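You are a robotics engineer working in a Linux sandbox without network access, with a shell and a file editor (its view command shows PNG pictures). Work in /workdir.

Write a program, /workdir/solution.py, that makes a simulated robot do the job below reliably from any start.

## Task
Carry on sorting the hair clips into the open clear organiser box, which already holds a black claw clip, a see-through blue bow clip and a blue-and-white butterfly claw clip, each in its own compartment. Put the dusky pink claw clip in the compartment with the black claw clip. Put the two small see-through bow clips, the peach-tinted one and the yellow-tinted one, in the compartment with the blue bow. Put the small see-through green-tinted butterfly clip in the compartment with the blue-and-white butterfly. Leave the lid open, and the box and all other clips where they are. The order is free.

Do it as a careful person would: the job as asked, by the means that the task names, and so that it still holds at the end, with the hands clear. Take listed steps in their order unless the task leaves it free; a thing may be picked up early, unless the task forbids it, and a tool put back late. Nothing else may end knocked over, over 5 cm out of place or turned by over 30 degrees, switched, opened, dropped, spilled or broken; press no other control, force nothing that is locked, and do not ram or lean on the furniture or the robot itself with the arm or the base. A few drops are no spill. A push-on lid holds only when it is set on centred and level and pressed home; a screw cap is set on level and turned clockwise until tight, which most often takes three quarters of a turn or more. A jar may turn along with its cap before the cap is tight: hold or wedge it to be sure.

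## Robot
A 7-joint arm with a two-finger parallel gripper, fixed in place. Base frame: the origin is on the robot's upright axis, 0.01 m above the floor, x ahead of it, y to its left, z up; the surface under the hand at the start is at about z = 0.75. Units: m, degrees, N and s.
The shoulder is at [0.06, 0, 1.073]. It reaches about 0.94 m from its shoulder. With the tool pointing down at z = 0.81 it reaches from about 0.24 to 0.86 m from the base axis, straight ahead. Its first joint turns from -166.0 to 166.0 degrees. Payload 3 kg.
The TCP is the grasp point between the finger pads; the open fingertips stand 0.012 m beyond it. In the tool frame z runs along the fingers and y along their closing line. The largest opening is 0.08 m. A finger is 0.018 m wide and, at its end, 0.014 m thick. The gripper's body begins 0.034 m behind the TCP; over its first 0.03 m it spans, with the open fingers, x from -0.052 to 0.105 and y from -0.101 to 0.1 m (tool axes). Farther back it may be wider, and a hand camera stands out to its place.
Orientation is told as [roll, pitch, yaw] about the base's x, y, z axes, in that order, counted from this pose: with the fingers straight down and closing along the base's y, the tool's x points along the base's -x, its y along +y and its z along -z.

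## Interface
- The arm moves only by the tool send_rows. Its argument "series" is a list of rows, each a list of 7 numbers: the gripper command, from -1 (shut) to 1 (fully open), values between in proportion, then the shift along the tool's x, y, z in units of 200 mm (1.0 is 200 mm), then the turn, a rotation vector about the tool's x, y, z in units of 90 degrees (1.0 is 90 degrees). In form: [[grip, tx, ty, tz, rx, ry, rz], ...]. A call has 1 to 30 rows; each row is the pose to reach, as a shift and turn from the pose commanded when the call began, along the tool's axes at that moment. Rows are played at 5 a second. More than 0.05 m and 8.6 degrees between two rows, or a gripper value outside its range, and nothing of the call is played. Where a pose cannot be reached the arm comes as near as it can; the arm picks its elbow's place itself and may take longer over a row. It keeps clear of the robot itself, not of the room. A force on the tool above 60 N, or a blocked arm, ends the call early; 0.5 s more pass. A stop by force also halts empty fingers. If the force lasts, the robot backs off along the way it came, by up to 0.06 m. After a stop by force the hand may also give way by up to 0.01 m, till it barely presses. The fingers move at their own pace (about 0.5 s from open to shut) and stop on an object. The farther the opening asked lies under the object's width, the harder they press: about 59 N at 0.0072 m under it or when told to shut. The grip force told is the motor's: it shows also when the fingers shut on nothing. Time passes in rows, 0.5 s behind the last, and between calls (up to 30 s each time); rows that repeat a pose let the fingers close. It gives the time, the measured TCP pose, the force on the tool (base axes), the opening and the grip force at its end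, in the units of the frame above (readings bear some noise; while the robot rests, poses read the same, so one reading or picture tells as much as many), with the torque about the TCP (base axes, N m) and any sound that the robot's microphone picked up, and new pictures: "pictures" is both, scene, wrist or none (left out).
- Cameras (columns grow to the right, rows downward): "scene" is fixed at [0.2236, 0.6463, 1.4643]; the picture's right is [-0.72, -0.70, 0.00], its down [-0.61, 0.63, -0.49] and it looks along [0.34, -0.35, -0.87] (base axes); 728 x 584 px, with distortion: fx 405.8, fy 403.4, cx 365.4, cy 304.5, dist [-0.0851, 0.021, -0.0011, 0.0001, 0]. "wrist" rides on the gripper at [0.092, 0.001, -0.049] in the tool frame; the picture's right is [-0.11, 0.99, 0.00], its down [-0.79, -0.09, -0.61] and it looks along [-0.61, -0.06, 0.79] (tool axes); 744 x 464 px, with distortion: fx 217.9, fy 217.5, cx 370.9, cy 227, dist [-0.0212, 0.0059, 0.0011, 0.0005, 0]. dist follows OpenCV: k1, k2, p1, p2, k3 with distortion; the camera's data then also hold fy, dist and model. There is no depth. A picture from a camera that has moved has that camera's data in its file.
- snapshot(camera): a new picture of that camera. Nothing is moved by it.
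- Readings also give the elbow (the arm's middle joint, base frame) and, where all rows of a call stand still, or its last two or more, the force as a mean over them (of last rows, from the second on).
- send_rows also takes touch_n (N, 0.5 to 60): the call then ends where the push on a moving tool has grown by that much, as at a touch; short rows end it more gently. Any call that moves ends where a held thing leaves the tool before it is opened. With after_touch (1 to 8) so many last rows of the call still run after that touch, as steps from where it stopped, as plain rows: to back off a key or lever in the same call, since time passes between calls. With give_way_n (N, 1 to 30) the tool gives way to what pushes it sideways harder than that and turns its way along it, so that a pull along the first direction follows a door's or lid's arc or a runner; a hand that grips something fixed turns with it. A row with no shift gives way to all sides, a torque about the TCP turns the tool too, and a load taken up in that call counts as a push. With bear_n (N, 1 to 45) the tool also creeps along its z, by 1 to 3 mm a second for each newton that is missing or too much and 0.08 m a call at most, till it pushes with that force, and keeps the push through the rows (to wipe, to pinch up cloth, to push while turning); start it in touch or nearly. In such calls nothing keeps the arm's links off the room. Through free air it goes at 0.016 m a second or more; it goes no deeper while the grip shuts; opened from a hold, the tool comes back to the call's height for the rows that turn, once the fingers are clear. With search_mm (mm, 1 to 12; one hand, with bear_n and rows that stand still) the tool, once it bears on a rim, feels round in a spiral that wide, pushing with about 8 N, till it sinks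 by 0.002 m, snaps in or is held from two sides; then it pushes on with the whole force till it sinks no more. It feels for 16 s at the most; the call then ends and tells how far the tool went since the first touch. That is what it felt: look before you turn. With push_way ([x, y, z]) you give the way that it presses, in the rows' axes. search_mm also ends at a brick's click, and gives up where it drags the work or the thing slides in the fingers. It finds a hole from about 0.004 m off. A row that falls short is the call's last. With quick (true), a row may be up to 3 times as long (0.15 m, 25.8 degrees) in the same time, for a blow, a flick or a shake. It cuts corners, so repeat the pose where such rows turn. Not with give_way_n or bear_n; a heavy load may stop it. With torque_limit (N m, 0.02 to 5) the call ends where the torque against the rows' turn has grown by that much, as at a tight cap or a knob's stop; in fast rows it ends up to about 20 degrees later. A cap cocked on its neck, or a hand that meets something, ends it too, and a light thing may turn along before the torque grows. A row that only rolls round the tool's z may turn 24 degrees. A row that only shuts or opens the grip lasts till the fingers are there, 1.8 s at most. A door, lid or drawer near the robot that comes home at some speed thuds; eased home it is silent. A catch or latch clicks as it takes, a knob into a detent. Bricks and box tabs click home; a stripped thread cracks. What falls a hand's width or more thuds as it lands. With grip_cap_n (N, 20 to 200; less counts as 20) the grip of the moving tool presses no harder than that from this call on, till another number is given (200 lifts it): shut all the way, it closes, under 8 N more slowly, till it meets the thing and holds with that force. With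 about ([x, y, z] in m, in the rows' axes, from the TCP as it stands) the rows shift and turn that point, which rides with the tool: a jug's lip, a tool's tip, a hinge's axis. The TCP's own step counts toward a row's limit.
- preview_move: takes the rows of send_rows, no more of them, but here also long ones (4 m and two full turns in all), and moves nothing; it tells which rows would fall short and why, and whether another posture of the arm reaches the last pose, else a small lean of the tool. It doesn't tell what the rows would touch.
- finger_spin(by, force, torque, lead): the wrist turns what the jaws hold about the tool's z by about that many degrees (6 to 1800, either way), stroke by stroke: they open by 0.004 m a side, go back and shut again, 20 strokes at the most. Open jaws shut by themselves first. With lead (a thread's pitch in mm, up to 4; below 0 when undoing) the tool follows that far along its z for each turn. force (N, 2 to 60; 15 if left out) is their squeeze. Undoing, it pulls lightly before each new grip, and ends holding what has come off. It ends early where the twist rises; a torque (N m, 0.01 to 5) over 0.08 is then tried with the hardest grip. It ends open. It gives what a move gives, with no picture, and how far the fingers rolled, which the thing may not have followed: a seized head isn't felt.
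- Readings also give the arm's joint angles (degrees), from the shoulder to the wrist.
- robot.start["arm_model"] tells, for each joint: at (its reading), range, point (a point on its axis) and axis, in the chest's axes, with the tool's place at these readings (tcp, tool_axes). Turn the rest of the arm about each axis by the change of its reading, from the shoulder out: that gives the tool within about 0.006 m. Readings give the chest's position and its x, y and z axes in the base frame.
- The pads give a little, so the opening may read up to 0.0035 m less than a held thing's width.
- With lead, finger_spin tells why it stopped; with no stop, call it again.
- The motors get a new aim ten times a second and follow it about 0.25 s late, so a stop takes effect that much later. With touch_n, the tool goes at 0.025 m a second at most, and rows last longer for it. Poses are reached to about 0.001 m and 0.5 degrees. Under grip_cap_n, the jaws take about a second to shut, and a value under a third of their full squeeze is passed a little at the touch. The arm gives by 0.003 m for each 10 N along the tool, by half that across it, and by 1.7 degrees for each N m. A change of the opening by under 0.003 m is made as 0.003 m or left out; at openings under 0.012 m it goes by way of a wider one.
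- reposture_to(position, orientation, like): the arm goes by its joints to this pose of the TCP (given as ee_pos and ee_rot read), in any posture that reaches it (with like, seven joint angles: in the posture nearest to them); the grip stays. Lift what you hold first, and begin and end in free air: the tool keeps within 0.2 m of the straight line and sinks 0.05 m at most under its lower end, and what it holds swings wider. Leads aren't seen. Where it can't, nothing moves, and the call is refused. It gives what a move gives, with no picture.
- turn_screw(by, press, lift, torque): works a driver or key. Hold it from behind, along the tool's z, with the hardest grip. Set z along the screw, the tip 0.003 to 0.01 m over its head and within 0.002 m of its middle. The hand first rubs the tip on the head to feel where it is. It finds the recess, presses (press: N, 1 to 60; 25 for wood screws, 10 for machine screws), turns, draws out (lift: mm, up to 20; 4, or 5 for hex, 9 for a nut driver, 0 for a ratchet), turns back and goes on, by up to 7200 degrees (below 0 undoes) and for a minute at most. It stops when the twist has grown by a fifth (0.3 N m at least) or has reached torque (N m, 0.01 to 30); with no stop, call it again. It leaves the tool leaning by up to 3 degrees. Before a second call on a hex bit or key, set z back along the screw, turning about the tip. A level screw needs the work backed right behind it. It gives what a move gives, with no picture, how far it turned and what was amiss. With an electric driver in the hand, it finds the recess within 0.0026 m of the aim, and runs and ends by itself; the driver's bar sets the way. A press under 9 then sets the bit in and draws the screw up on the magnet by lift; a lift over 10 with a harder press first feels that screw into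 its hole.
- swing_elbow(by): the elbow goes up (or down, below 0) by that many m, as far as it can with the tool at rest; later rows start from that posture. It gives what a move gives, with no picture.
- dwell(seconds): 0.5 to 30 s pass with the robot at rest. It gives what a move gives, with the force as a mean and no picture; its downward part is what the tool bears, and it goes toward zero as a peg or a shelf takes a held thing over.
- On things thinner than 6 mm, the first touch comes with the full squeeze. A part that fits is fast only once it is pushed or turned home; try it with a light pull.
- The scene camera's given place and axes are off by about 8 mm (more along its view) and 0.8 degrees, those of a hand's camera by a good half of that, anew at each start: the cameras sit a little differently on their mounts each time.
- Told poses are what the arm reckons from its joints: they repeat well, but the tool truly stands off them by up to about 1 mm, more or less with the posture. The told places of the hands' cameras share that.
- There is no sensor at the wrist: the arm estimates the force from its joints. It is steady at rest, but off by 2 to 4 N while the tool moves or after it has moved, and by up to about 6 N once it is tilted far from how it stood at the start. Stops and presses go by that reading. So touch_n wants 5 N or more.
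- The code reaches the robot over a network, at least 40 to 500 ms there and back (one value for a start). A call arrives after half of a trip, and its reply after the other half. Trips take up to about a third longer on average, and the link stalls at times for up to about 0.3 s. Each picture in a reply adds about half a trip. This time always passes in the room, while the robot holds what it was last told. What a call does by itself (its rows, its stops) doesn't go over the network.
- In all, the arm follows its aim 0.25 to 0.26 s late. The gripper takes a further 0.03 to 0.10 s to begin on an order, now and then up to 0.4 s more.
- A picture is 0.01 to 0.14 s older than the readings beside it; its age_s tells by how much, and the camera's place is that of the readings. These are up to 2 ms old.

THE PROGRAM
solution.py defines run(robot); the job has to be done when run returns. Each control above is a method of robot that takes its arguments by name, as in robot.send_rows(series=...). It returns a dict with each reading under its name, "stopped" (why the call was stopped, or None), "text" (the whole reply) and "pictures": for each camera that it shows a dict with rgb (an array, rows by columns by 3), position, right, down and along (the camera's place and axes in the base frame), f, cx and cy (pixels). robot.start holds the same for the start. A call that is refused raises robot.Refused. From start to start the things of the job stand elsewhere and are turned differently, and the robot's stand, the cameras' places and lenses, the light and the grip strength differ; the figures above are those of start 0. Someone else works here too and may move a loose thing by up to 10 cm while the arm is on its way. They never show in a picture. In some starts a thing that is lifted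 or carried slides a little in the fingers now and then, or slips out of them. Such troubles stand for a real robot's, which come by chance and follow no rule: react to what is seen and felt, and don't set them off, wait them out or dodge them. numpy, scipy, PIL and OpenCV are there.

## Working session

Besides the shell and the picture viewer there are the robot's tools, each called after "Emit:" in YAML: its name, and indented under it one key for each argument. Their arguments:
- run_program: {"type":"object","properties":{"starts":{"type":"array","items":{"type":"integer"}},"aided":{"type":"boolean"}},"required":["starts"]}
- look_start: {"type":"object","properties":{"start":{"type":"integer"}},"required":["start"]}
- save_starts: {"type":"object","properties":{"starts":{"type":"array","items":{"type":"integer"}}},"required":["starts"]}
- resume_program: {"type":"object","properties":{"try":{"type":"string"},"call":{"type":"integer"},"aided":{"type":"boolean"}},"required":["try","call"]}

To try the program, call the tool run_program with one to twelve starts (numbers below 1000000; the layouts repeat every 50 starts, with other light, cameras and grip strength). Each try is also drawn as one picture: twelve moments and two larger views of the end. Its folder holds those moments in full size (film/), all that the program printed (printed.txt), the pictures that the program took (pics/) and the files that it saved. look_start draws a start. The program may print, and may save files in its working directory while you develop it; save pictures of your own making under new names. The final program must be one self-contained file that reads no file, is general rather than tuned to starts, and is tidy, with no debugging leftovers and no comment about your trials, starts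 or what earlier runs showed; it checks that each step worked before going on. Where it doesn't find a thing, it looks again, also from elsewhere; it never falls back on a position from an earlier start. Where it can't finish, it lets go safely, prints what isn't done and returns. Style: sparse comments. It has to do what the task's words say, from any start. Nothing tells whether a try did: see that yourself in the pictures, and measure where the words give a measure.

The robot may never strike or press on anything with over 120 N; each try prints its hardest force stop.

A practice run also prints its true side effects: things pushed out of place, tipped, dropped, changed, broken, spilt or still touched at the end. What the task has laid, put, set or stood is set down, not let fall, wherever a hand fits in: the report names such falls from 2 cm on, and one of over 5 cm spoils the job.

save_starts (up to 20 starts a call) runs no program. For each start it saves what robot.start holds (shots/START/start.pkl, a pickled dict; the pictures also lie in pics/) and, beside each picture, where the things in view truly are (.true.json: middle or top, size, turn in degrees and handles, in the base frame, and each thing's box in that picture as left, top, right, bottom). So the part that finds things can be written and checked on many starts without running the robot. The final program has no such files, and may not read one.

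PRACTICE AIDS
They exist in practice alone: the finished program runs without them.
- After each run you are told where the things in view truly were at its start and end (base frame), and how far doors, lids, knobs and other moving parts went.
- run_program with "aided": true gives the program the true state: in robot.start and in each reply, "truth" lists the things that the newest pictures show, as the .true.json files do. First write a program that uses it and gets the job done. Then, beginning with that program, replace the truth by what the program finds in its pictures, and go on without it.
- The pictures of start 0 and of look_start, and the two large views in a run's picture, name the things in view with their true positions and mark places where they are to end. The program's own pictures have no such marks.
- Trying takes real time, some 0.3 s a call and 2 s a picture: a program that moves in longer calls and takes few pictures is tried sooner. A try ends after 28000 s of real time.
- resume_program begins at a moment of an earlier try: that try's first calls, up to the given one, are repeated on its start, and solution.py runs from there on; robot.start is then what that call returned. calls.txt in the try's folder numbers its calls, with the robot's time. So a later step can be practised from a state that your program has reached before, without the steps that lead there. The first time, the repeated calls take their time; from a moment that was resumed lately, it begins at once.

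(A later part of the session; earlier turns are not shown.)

View /workdir/dev/m.png

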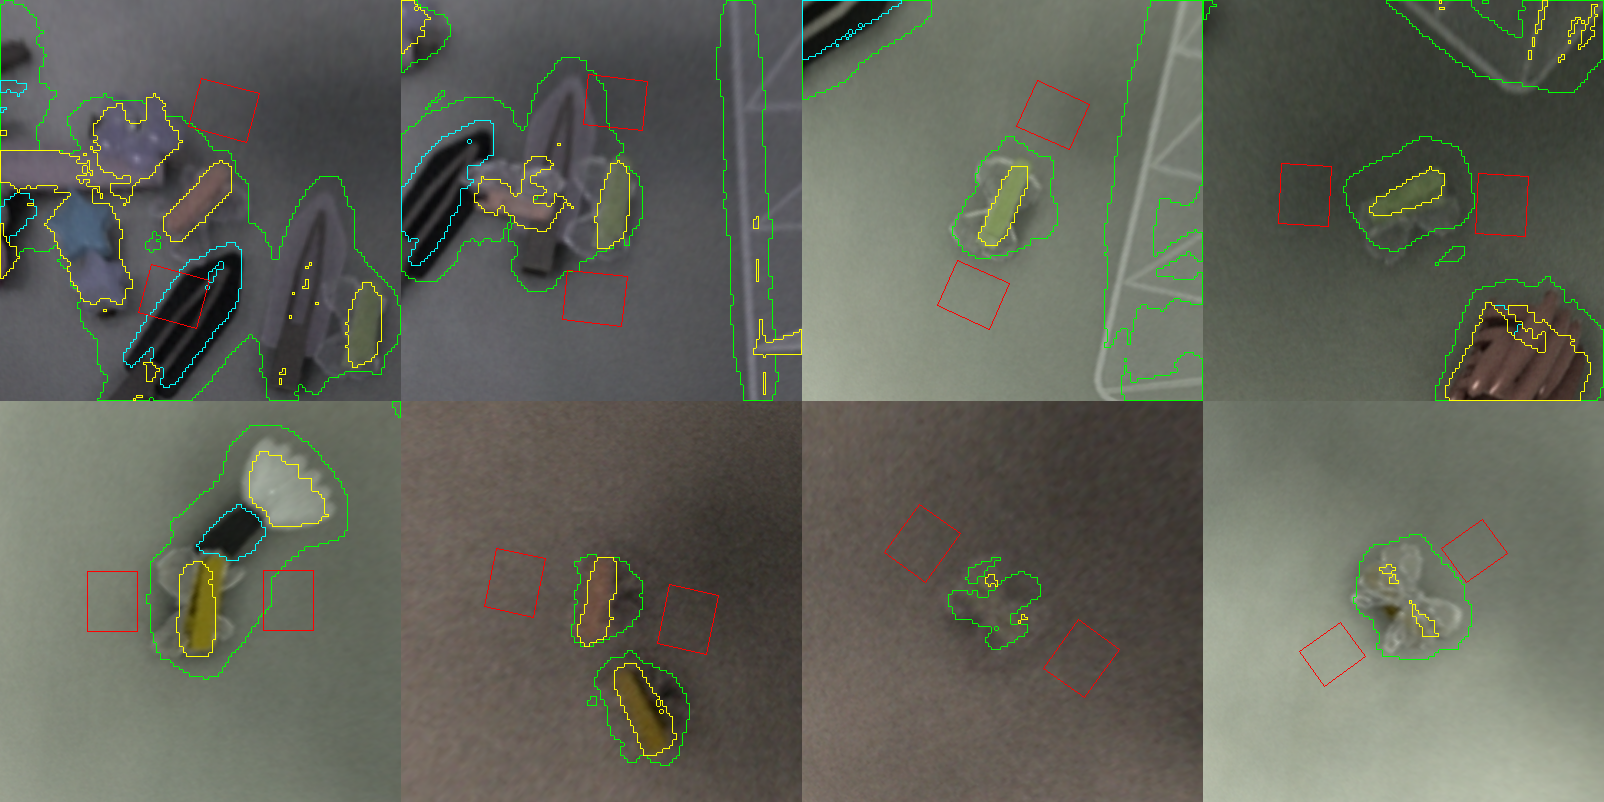

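```bash
cd /workdir && ./build.sh dev && wc -l src/*.py && cat build.sh dev/s.sh dev/tail.py
```

```text
1138 solution.py
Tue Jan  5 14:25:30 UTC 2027
   70 src/a_head.py
  116 src/b_view.py
  130 src/c_arm.py
  133 src/d_box.py
  236 src/e_clips.py
  104 src/f_plan.py
  307 src/g_job.py
 1096 total
#!/bin/bash
# ./build.sh dev [extra.py] | final
cd /workdir
if [ "$1" = final ]; then cat src/*.py | grep -v '^ *trace(' > solution.py; else cat src/*.py dev/tail.py $2 > solution.py; fi
python3 -c "import solution" && wc -l solution.py; date
#!/bin/bash
# brief view of runs: dev/s.sh 015 [regex]
for d in /workdir/runs/$1*; do echo "== $(basename $d)"; grep -E "${2:-SETBACK|shut|set down|change|placed|claw [0-9]}" $d/state.txt | sed -E 's/ (bow|butterfly)//; s/ \| clear [^|]*//; s/; the commanded.*one//' | cut -c1-150; done

import pickle, time, traceback
_S={}
def _fmt(x):
    if isinstance(x,np.ndarray): return '['+' '.join('%.4f'%v for v in x.ravel())+']'
    if isinstance(x,(float,np.floating)): return '%.4g'%x
    if isinstance(x,(list,tuple)): return '('+' '.join(map(_fmt,x))+')'
    return str(x)[:90]
def trace(*a,peek=None):
    job=_S.get('job'); s='%4.0f p%d '%(_S.get('clock',0),len(_S['log']))+' '.join(map(_fmt,a))
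    if peek and _S['aided']:
        o=_S['robot'].snapshot(camera='wrist'); _keep(o,job.arm,'peek '+a[0]); T={t['name']:t for t in o['truth']}; b=job.box
        t=T.get(peek+' hair clip')
        if t and a[0]!='placed': s+=' | inhand %s y%.0f t%d'%(np.round((t['centre']-job.arm.tcp)@job.arm.axes*1e3),wrap(t['yaw']-bearing(job.arm.tcp)-job.arm.angles[0],90),t['tilt'])
        if a[0] in('placed','lowered'):
            for n in ['clear organiser box','blue bow',peek]:
                t=T.get(n+' hair clip',T.get(n))
                if t: s+=' | %s %.0f %.0f %.0f y%.0f t%d'%(n[:5],*b.local(t['centre'])*1e3,wrap(t['yaw']-b.yaw),t['tilt'])
    print(s,file=open('state.txt','a'))
def _keep(o,arm,tag):
    pic=dict(o['pictures']['wrist']); place,axes=camera_pose(pic); axes=axes@arm.camera_axes.T
    pic.update(tag=tag,truth=o.get('truth'),p=place-axes@arm.camera_place,R=axes,cam='wrist',w=arm.width); _S['log'].append(pic)
class _Proxy:
    def __init__(s,r): s.r=r; s.start=r.start; s.Refused=r.Refused; s.end=time.time()+2400
    def check(s):
        if time.time()>s.end: raise RuntimeError('time budget')
    def snapshot(s,**k):
        s.check(); o=s.r.snapshot(**k); _keep(o,_S['job'].arm,[f.name for f in traceback.extract_stack() if f.name not in('look','look_from','two_views','<dictcomp>','snapshot','<listcomp>')][-1]); return {'pictures':o['pictures']}
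    def dwell(s,**k): return s.r.dwell(**k)
    def send_rows(s,**k):
        s.check(); o=s.r.send_rows(**k); _S['clock']=o['clock']
        print('%.1f'%o['clock'],len(k['series']),o['ee_pos'],o['width'],o['wrist_force'],o['joint angles'],o['stopped'],o.get('sound'),file=open('moves.txt','a'))
        return o
_run=run; _init=Job.__init__
def _i(s,r): _init(s,r); _S['job']=s
Job.__init__=_i
def run(robot):
    _S.update(log=[],robot=robot,aided='truth' in robot.start)
    try: _run(_Proxy(robot))
    except Exception: print('CRASH',''.join(traceback.format_exc().splitlines(True)[-7:]))
    finally:
        j=_S['job']; pickle.dump(_S['log'],open('log.pkl','wb')); pickle.dump((j.arm.mount,j.box and j.box.centre,j.box and j.box.yaw),open('cal.pkl','wb'))
```

```bash
cd /workdir && cat src/a_head.py src/b_view.py src/c_arm.py src/d_box.py
```

```text
"""Sort four hair clips into the compartments of the organiser box that hold their like."""
import collections
import contextlib
import itertools

import cv2
import numpy as np
from scipy import ndimage
from scipy.optimize import least_squares
from scipy.spatial.transform import Rotation

UP = np.array([0.0, 0.0, 1.0])
TOOL_DOWN = np.diag([-1.0, 1.0, -1.0])
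SHOULDER = np.array([0.06, 0.0, 1.073])
TIP = 0.012
DESK_HEIGHTS = np.arange(0.742, 0.78, 0.004)
HOVER = 0.085
CARRY = 0.038
CLAW_GRIP = 0.014
FRONT = -0.11
# Where to look for clips from: distance from the shoulder's axis, swing from the box, spin of the hand.
SURVEYS = [[(0.5, -22, 90), (0.52, 3, 90), (0.55, 28, 90), (0.76, 30, 90), (0.76, 12, 90)],
           [(0.78, 18, -90), (0.76, 36, -90), (0.56, 36, -90), (0.58, 16, -90), (0.42, 20, -90), (0.48, -8, -90)],
           [(0.48, -30, 0), (0.42, 0, 0), (0.44, 30, 0), (0.62, 36, 0), (0.62, 12, 0), (0.78, 14, 0), (0.78, 32, 0)]]


def turn(axis, degrees):
    return Rotation.from_euler(axis, degrees, degrees=True).as_matrix()


def wrap(angle, period=360.0):
    return (angle + period / 2) % period - period / 2


def heading(degrees):
    return np.array([np.cos(np.radians(degrees)), np.sin(np.radians(degrees)), 0.0])


def bearing(p):
    return np.degrees(np.arctan2(p[1] - SHOULDER[1], p[0] - SHOULDER[0]))


def radius(p):
    return np.hypot(p[0] - SHOULDER[0], p[1] - SHOULDER[1])


def polar(r, degrees, z):
    return at_height(SHOULDER + r * heading(degrees), z)


def at_height(p, z):
    return np.array([p[0], p[1], z], float)


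def apart(p, q):
    return float(np.hypot(p[0] - q[0], p[1] - q[1]))


def corners(*spans):
    return np.array(list(itertools.product(*spans)), float)


def blur(image, sigma):
    return cv2.GaussianBlur(image, (0, 0), sigma)


def slopes(image):
    down, right = np.gradient(image)
    return right + 1j * down


# ---------------------------------------------------------------- pictures

PAD_CORNER = np.array([0.0085, 0.0092, 0.0099])
PAD_EDGES = np.array([[[0.0085, 0.0015, 0.0099], [0.0085, 0.0082, 0.0099]],
                      [[0.0085, 0.0092, 0.0089], [0.0088, 0.0094, -0.004]],
                      [[-0.0088, 0.0075, -0.005], [-0.0088, 0.002, -0.005]]])


def finger_parts(width):
    """Corner points of convex pieces of both fingers, in the tool frame."""
    parts = []
    for side in (-1, 1):
        pad = corners((-0.009, 0.009), (0.0, 0.015), (-0.007, TIP))
        shank = np.vstack([corners((-0.009, 0.009), (0.006, 0.015), [-0.004]),
                           corners((-0.0105, 0.0105), (0.011, 0.0265), (-0.021, -0.036))])
        parts += [(part + [0, width / 2, 0]) * [1, side, 1] for part in (pad, shank)]
    return parts


def camera_pose(picture):
    axes = np.array([picture["right"], picture["down"], picture["along"]], float).T
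    return np.array(picture["position"], float), Rotation.from_matrix(axes).as_matrix()


class View:
    """A wrist picture. `mount` is the shared correction of the camera's told place and axes."""

    def __init__(self, picture, tcp, axes, width, mount):
        self.rgb = np.asarray(picture["rgb"])
        self.told_place, self.told_axes = camera_pose(picture)
        self.focal = np.array([picture["f"], picture.get("fy", picture["f"])], float)
        self.middle = np.array([picture["cx"], picture["cy"]], float)
        self.dist = np.array(picture.get("dist", np.zeros(5)), float)
        self.tcp, self.tool_axes, self.width, self.mount = tcp, axes, width, mount
        self.clear = self.clear_of_hand()

    def pose(self):
        return (self.told_place + self.told_axes @ self.mount[:3],
                self.told_axes @ Rotation.from_rotvec(self.mount[3:]).as_matrix())

    def project(self, points):
        place, axes = self.pose()
        local = (np.asarray(points) - place) @ axes
        depth = np.maximum(local[..., 2], 1e-4)
        x, y = local[..., 0] / depth, local[..., 1] / depth
        r2 = np.minimum(x * x + y * y, 6.0)
        k1, k2, p1, p2, k3 = self.dist
        gain = 1 + r2 * (k1 + r2 * (k2 + r2 * k3))
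        near = r2 < 6.0
        u = x * gain + near * (2 * p1 * x * y + p2 * (r2 + 2 * x * x))
        v = y * gain + near * (2 * p2 * x * y + p1 * (r2 + 2 * y * y))
        return np.stack([u, v], -1) * self.focal + self.middle

    def clear_of_hand(self):
        mask = np.ones(self.rgb.shape[:2], np.uint8)
        body = corners((-0.02, 0.02), (-0.102, 0.102), (-0.034, -0.06))
        for part in finger_parts(self.width) + [body]:
            pixels = self.project(self.tcp + part @ self.tool_axes.T)
            cv2.fillConvexPoly(mask, cv2.convexHull(np.clip(pixels, -9999, 9999).astype(np.int32)), 0)
        margin = int(self.focal[0] * (0.025 if self.mount.any() else 0.09))
        return cv2.erode(mask, np.ones((2 * margin + 1,) * 2, np.uint8))

    def sample(self, points, image=None):
        """Values of the picture at a 2-D array of points, and where they are really seen."""
        pixels = np.clip(self.project(points), -9, 9999).astype(np.float32)
        image = self.rgb.astype(np.float32) if image is None else image
        values = cv2.remap(image, pixels, None, cv2.INTER_LINEAR, borderMode=cv2.BORDER_REPLICATE)
        return values, cv2.remap(self.clear, pixels, None, cv2.INTER_NEAREST) > 0


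class Sheet:
    """A level square grid of points; its columns run along `yaw`."""

    def __init__(self, centre, half, step, yaw=0.0):
        self.centre, self.step = np.array(centre, float), step
        self.half = int(round(half / step))
        self.axes = np.array([heading(yaw), heading(yaw + 90)])
        self.size = 2 * self.half + 1

    def point(self, cell):
        return self.centre + (np.asarray(cell, float) - self.half) * self.step @ self.axes

    def cell(self, point):
        return (np.asarray(point) - self.centre) @ self.axes.T / self.step + self.half

    def points(self):
        return self.point(np.stack(np.meshgrid(np.arange(self.size), np.arange(self.size)), -1))


def pad_corners(views):
    """The outer tip corner of each dark finger pad: its place in the first view, and its pixel."""
    view = views[0]
    same = [v.rgb.mean(-1) for v in views if abs(v.width - view.width) < 0.0003]
    grey = blur(np.log(np.percentile(same, 60, axis=0) + 8).astype(np.float32), 0.7)
    rises = np.gradient(grey)[::-1]
    along = np.linspace(0, 1, 10)[:, None, None]
    edges = (PAD_EDGES[:, 0] + along * (PAD_EDGES[:, 1] - PAD_EDGES[:, 0]))
    places, pixels = [], []
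    for side in (-1, 1):
        outline, corner = (view.tcp + ((part + [0, view.width / 2, 0]) * [1, side, 1]) @ view.tool_axes.T
                           for part in (edges, PAD_CORNER))
        line = view.project(outline)
        outward = np.gradient(line, axis=0)[..., ::-1] * [side, -side]
        outward /= np.linalg.norm(outward, axis=-1, keepdims=True)
        shift = np.zeros(2)
        for span, step in ((0.12 * view.focal[0], 1.0), (1.0, 0.1)):
            shifts = shift + corners(*[np.arange(-span, span, step)] * 2)
            spots = np.moveaxis(line + shifts[:, None, None], -1, 0)[::-1]
            rise = sum(ndimage.map_coordinates(rises[k], spots, order=1 if step == 1 else 3) * outward[..., k]
                       for k in (0, 1))
            shift = shifts[np.tanh(rise / 0.25).sum((1, 2)).argmax()]
        places.append(corner)
        pixels.append(view.project(corner) + shift)
    return np.array(places), np.array(pixels)


# ---------------------------------------------------------------- the arm

class Setback(Exception):
    """A step did not work; it may be tried again."""


class GiveUp(Exception):
    pass


def tool_axes(p, spin, lean=0.0, side=0.0):
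    """Spin 0 has the camera on the base's side; a lean points the fingers away from the base."""
    return turn("z", bearing(p)) @ turn("YXZ", (-lean, side, spin)) @ TOOL_DOWN


def tool_angles(p, axes):
    pitch, side, spin = Rotation.from_matrix(turn("z", -bearing(p)) @ axes @ TOOL_DOWN).as_euler("YXZ", degrees=True)
    return np.array([45 + wrap(spin - 45), -pitch, side])


def headroom(angles):
    """How much lower the open fingers may hang when the hand leans like this."""
    return 0.07 * np.sin(np.radians(np.hypot(angles[1], angles[2])))


def stretch(p, lean):
    """Distance from the shoulder to the wrist."""
    sin, cos = np.sin(np.radians(lean)), np.cos(np.radians(lean))
    return np.hypot(radius(p) - 0.207 * sin - 0.088 * cos, p[2] + 0.207 * cos - 0.088 * sin - SHOULDER[2])


def least_lean(p):
    leans = np.arange(0.0, 46.0)
    return leans[np.maximum(stretch(p, leans), 0.714).argmin()]


def upright(p, spin):
    return np.array([spin, least_lean(p), 0.0])


def within_reach(p, lean, limit=0.714):
    places = [polar(r, bearing(p), p[2]) for r in np.arange(radius(p), 0.0, -0.001)]
    return next((place for place in places if stretch(place, lean) <= limit), places[-1])


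class Arm:
    def __init__(self, robot):
        self.robot = robot
        self.calls_left = 900
        self.opening = 0.08
        self.mount = np.zeros(6)
        self.read(robot.start)
        place, axes = camera_pose(robot.start["pictures"]["wrist"])
        self.camera_place, self.camera_axes = (place - self.tcp) @ self.axes, self.axes.T @ axes

    def read(self, reply):
        self.width = reply["width"]
        self.stopped = reply.get("stopped")
        self.set_pose(np.array(reply["ee_pos"], float), turn("xyz", reply["ee_rot"]) @ TOOL_DOWN)

    def set_pose(self, tcp, axes):
        self.tcp, self.axes, self.angles = tcp, axes, tool_angles(tcp, axes)

    def holding(self):
        return self.opening == 0 and self.width > 0.004

    def send(self, poses, **options):
        self.calls_left -= 1
        if self.calls_left == 0:
            raise GiveUp("too many tries")
        rows = [np.r_[self.opening / 0.04 - 1, (p - self.tcp) @ self.axes / 0.2,
                      Rotation.from_matrix(self.axes.T @ axes).as_rotvec(degrees=True) / 90].tolist()
                for p, axes in poses]
        width = self.width
        self.read(self.robot.send_rows(series=rows, **options))
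        if self.stopped and self.opening == 0 and abs(self.width - width) > 0.0005:
            self.width = self.robot.dwell(seconds=1.0)["width"]

    def path(self, goal, angles, step):
        """Poses on a line, or on an arc round the base if the swing is wide. Long rolls come first."""
        spin, lean, side = angles - self.angles
        swing, tilt = abs(bearing(goal) - bearing(self.tcp)), np.hypot(lean, side)
        count = int(max(np.linalg.norm(goal - self.tcp) / step, (swing + tilt) / 3.0)) + 1
        rolls = int(max(0.0, abs(spin) + swing + tilt - 7.2 * count) / 22)
        roll = 22 * np.sign(spin)
        poses = [(self.tcp, self.axes @ turn("z", -roll * (k + 1))) for k in range(rolls)]
        count = max(count, int((abs(spin - roll * rolls) + swing + tilt) / 7.2) + 1)
        if swing > 40:
            ends = [(radius(p), bearing(p), p[2]) for p in (self.tcp, goal)]
            places = [polar(*state) for state in np.linspace(*ends, count + 1)]
        else:
            places = np.linspace(self.tcp, goal, count + 1)
        turns = np.linspace(self.angles + [roll * rolls, 0, 0], angles, count + 1)
        return poses + [(p, tool_axes(p, *turned)) for p, turned in zip(places[1:], turns[1:])]

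    def move(self, goal, angles, step=0.04, **options):
        for _ in range(5):
            poses = self.path(goal, angles, step)
            self.send(poses[:30], **options)
            if self.stopped or len(poses) <= 30:
                break
        if self.stopped and not options:
            raise Setback(self.stopped)

    def feel(self, goal, angles):
        """Goes slowly toward the goal, as far as the first touch."""
        self.move(goal, angles, step=0.002, touch_n=5.5)

    def rise(self, z, step=0.02):
        if z > self.tcp[2]:
            self.move(at_height(self.tcp, z), self.angles, step)

    def jaws(self, opening):
        self.opening = float(np.clip(opening, 0.0, 0.08))
        self.send([(self.tcp, self.axes)] * (3 if opening else 6), grip_cap_n=20)

    def look(self):
        picture = self.robot.snapshot(camera="wrist")["pictures"]["wrist"]
        place, axes = camera_pose(picture)
        axes = axes @ self.camera_axes.T
        self.set_pose(place - axes @ self.camera_place, axes)
        return View(picture, self.tcp, self.axes, self.width, self.mount)

    def look_from(self, place, spin):
        place = within_reach(place, 25)
        place = place + UP * headroom(upright(place, spin))
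        self.move(place, upright(place, spin))
        return self.look()


# ---------------------------------------------------------------- the box

PITCH = 0.0375
DIVIDER_TOP = 0.0528
FLOOR = 0.0018
RIM = 0.055
HALF_LENGTH, HALF_WIDTH = 0.112, 0.0472
DIVIDERS = PITCH * np.arange(-2, 3)
MIDDLES = PITCH * np.arange(-2.5, 3)


def log_grey(view):
    return np.log(view.rgb.mean(-1).astype(np.float32) + 8)


def line_votes(flat, seen, step, offsets, length):
    """How well faint bright lines run down the picture at these offsets from each cell."""
    smooth = cv2.GaussianBlur(flat, (0, 0), sigmaX=0.0013 / step, sigmaY=0.004 / step)
    ridge = -cv2.Sobel(smooth, -1, 2, 0, ksize=1) * (0.001 / step) ** 2
    votes = seen * np.tanh(ridge / 0.003) / (1 + cv2.blur(ridge ** 2, (7, 7)) / 0.02 ** 2)
    votes = cv2.blur(votes, (1, int(length / step) | 1), borderType=cv2.BORDER_CONSTANT)
    return sum(cv2.warpAffine(votes, np.float32([[1, 0, -offset / step], [0, 1, 0]]), votes.shape[::-1])
               for offset in offsets) / len(offsets)


def search_box(views, centre, half, heights, yaws, step=0.002):
    """The place, yaw and desk height at which the box's bright edges fit the pictures best."""
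    best = (-1.0, None, None)
    for desk in heights:
        layers = [[view.sample(Sheet(at_height(centre, desk + level), half, step).points(), log_grey(view))
                   for view in views] for level in (DIVIDER_TOP, FLOOR)]
        for yaw in yaws:
            sheet = Sheet(at_height(centre, desk), half, step, yaw)
            rotation = cv2.getRotationMatrix2D((sheet.half, sheet.half), yaw, 1.0)
            across = along = 0.0
            for layer, flare in zip(layers, (0.0027, 0.0)):
                ends, sides = np.outer([HALF_LENGTH + flare, HALF_WIDTH + flare], [-1, 1])
                for maps in layer:
                    flat, seen = (cv2.warpAffine(np.float32(m), rotation, m.shape) for m in maps)
                    across += line_votes(flat, seen, step, [*DIVIDERS, *ends], 0.09)
                    along += line_votes(flat.T, seen.T, step, sides, 0.215).T
            _, top, _, cell = cv2.minMaxLoc(np.minimum(across + along, 3 * across) / (4 * len(views)))
            if top > best[0]:
                best = (top, sheet.point(cell), yaw)
    return best[1:]


def box_edges():
    """Pieces of the box's bright edges, in its own frame."""
    edges = [[(u, v, DIVIDER_TOP), (u, v + 0.026, DIVIDER_TOP)] for u in DIVIDERS for v in (-0.039, -0.013, 0.013)]
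    edges += [[(u, -0.036, FLOOR), (u, -0.004, FLOOR)] for u in (-HALF_LENGTH, *DIVIDERS, HALF_LENGTH)]
    edges += [[(u, v, FLOOR), (u + 0.04, v, FLOOR)] for u in np.arange(-0.1, 0.09, 0.04)
              for v in (-HALF_WIDTH, HALF_WIDTH)]
    edges = np.array(edges)
    return edges[:, :1] + np.linspace(0, 1, 25)[:, None] * (edges[:, 1:] - edges[:, :1])


def trace_edges(view, edges, span):
    """Which edges show near their expected place, their middle pixels, and their normals in mm per pixel."""
    pixels = view.project(edges)
    place, axes = view.pose()
    normal = (pixels[:, -1] - pixels[:, 0])[:, ::-1] * [1, -1]
    normal /= np.linalg.norm(normal, axis=1, keepdims=True)
    scale = 0.001 * view.focal[0] / np.maximum((edges[:, 12] - place) @ axes[:, 2:], 0.02)
    offsets = np.arange(-60, 61) * 0.1
    spots = pixels[:, :, None] + (normal * scale)[:, None, None] * offsets[:, None]
    profiles = ndimage.map_coordinates(log_grey(view), [spots[..., 1], spots[..., 0]], order=1, mode="nearest")
    ridge = np.median(-36 * ndimage.gaussian_filter1d(profiles, 6, axis=2, order=2), axis=1)
    ridge[:, np.abs(offsets) > span] = -1
    found = offsets[ridge.argmax(1)]
    shown = view.sample(edges)[1].all(1) & (ridge.max(1) > 0.01) & (np.abs(found) < span - 0.2)
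    return shown, (pixels[:, 12] + normal * scale * found[:, None])[shown], (normal / scale)[shown]


def fit_mount(view, pads, more_errors=lambda rest: [], rest=()):
    """Corrects the camera's mount so that the pads, and whatever else is given, appear where they are."""
    spread = np.array([0.004] * 3 + [0.007] * 3)

    def errors(x):
        view.mount[:] = x[:6]
        return np.r_[0.7 * (view.project(pads[0]) - pads[1]).ravel(), 0.15 * x[:6] / spread, more_errors(x[6:])]

    loss = "cauchy" if len(rest) else "linear"
    x = least_squares(errors, np.r_[view.mount, rest], loss=loss, f_scale=0.4, x_scale="jac").x
    view.mount[:] = x[:6]
    return x[6:]


class Box:
    """The organiser: u runs along its row of compartments, v toward its lid, h up from the desk."""

    def __init__(self, centre, yaw):
        self.centre, self.yaw = np.array(centre, float), yaw
        self.axes = turn("z", yaw)

    def point(self, local):
        return self.centre + np.asarray(local, float) @ self.axes.T

    def local(self, point):
        return (np.asarray(point) - self.centre) @ self.axes

    def gap(self, points):
        """Level distance from the box and its open lid."""
        beyond = np.maximum(np.abs(self.local(points)[..., :2] - [0, 0.062]) - [0.119, 0.118], 0)
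        return np.linalg.norm(beyond, axis=-1)

    def settled(self, views, height_known=True):
        """Like `fitted`, but the box may also be one compartment further along."""
        boxes = [Box(self.point([shift, 0, 0]), self.yaw) for shift in (0, -PITCH, PITCH)]
        return max((box.fitted(views, None, height_known) for box in boxes), key=lambda fit: fit[1])

    def fitted(self, views, pads=None, height_known=True):
        """The box moved onto its edges in the pictures, and the share of edges that agree with it."""
        edges, x = box_edges(), np.r_[self.centre, self.yaw]
        for span in (4.0, 3.0, 2.0, 2.0):
            traces = [trace_edges(view, Box(x[:3], x[3]).point(edges), span) for view in views]

            def errors(x):
                middles = Box(x[:3], x[3]).point(edges[:, 12])
                return np.concatenate([((view.project(middles[shown]) - pixels) * normal).sum(1)
                                       for view, (shown, pixels, normal) in zip(views, traces)])

            if pads:
                x = fit_mount(views[0], pads, errors, x)
            else:
                unit = np.array([0.001, 0.001, 0.0 if height_known else 0.001, 0.5])
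                x = x + unit * least_squares(lambda step: np.r_[errors(x + unit * step), 0.01 * step],
                                             np.zeros(4), loss="cauchy", f_scale=0.2 * span).x
        box = Box(x[:3], x[3])
        in_sight = sum(view.sample(box.point(edges))[1].all(1).sum() for view in views)
        return box, (np.abs(errors(x)) < 0.5).sum() / max(in_sight, 15 * len(views))
```

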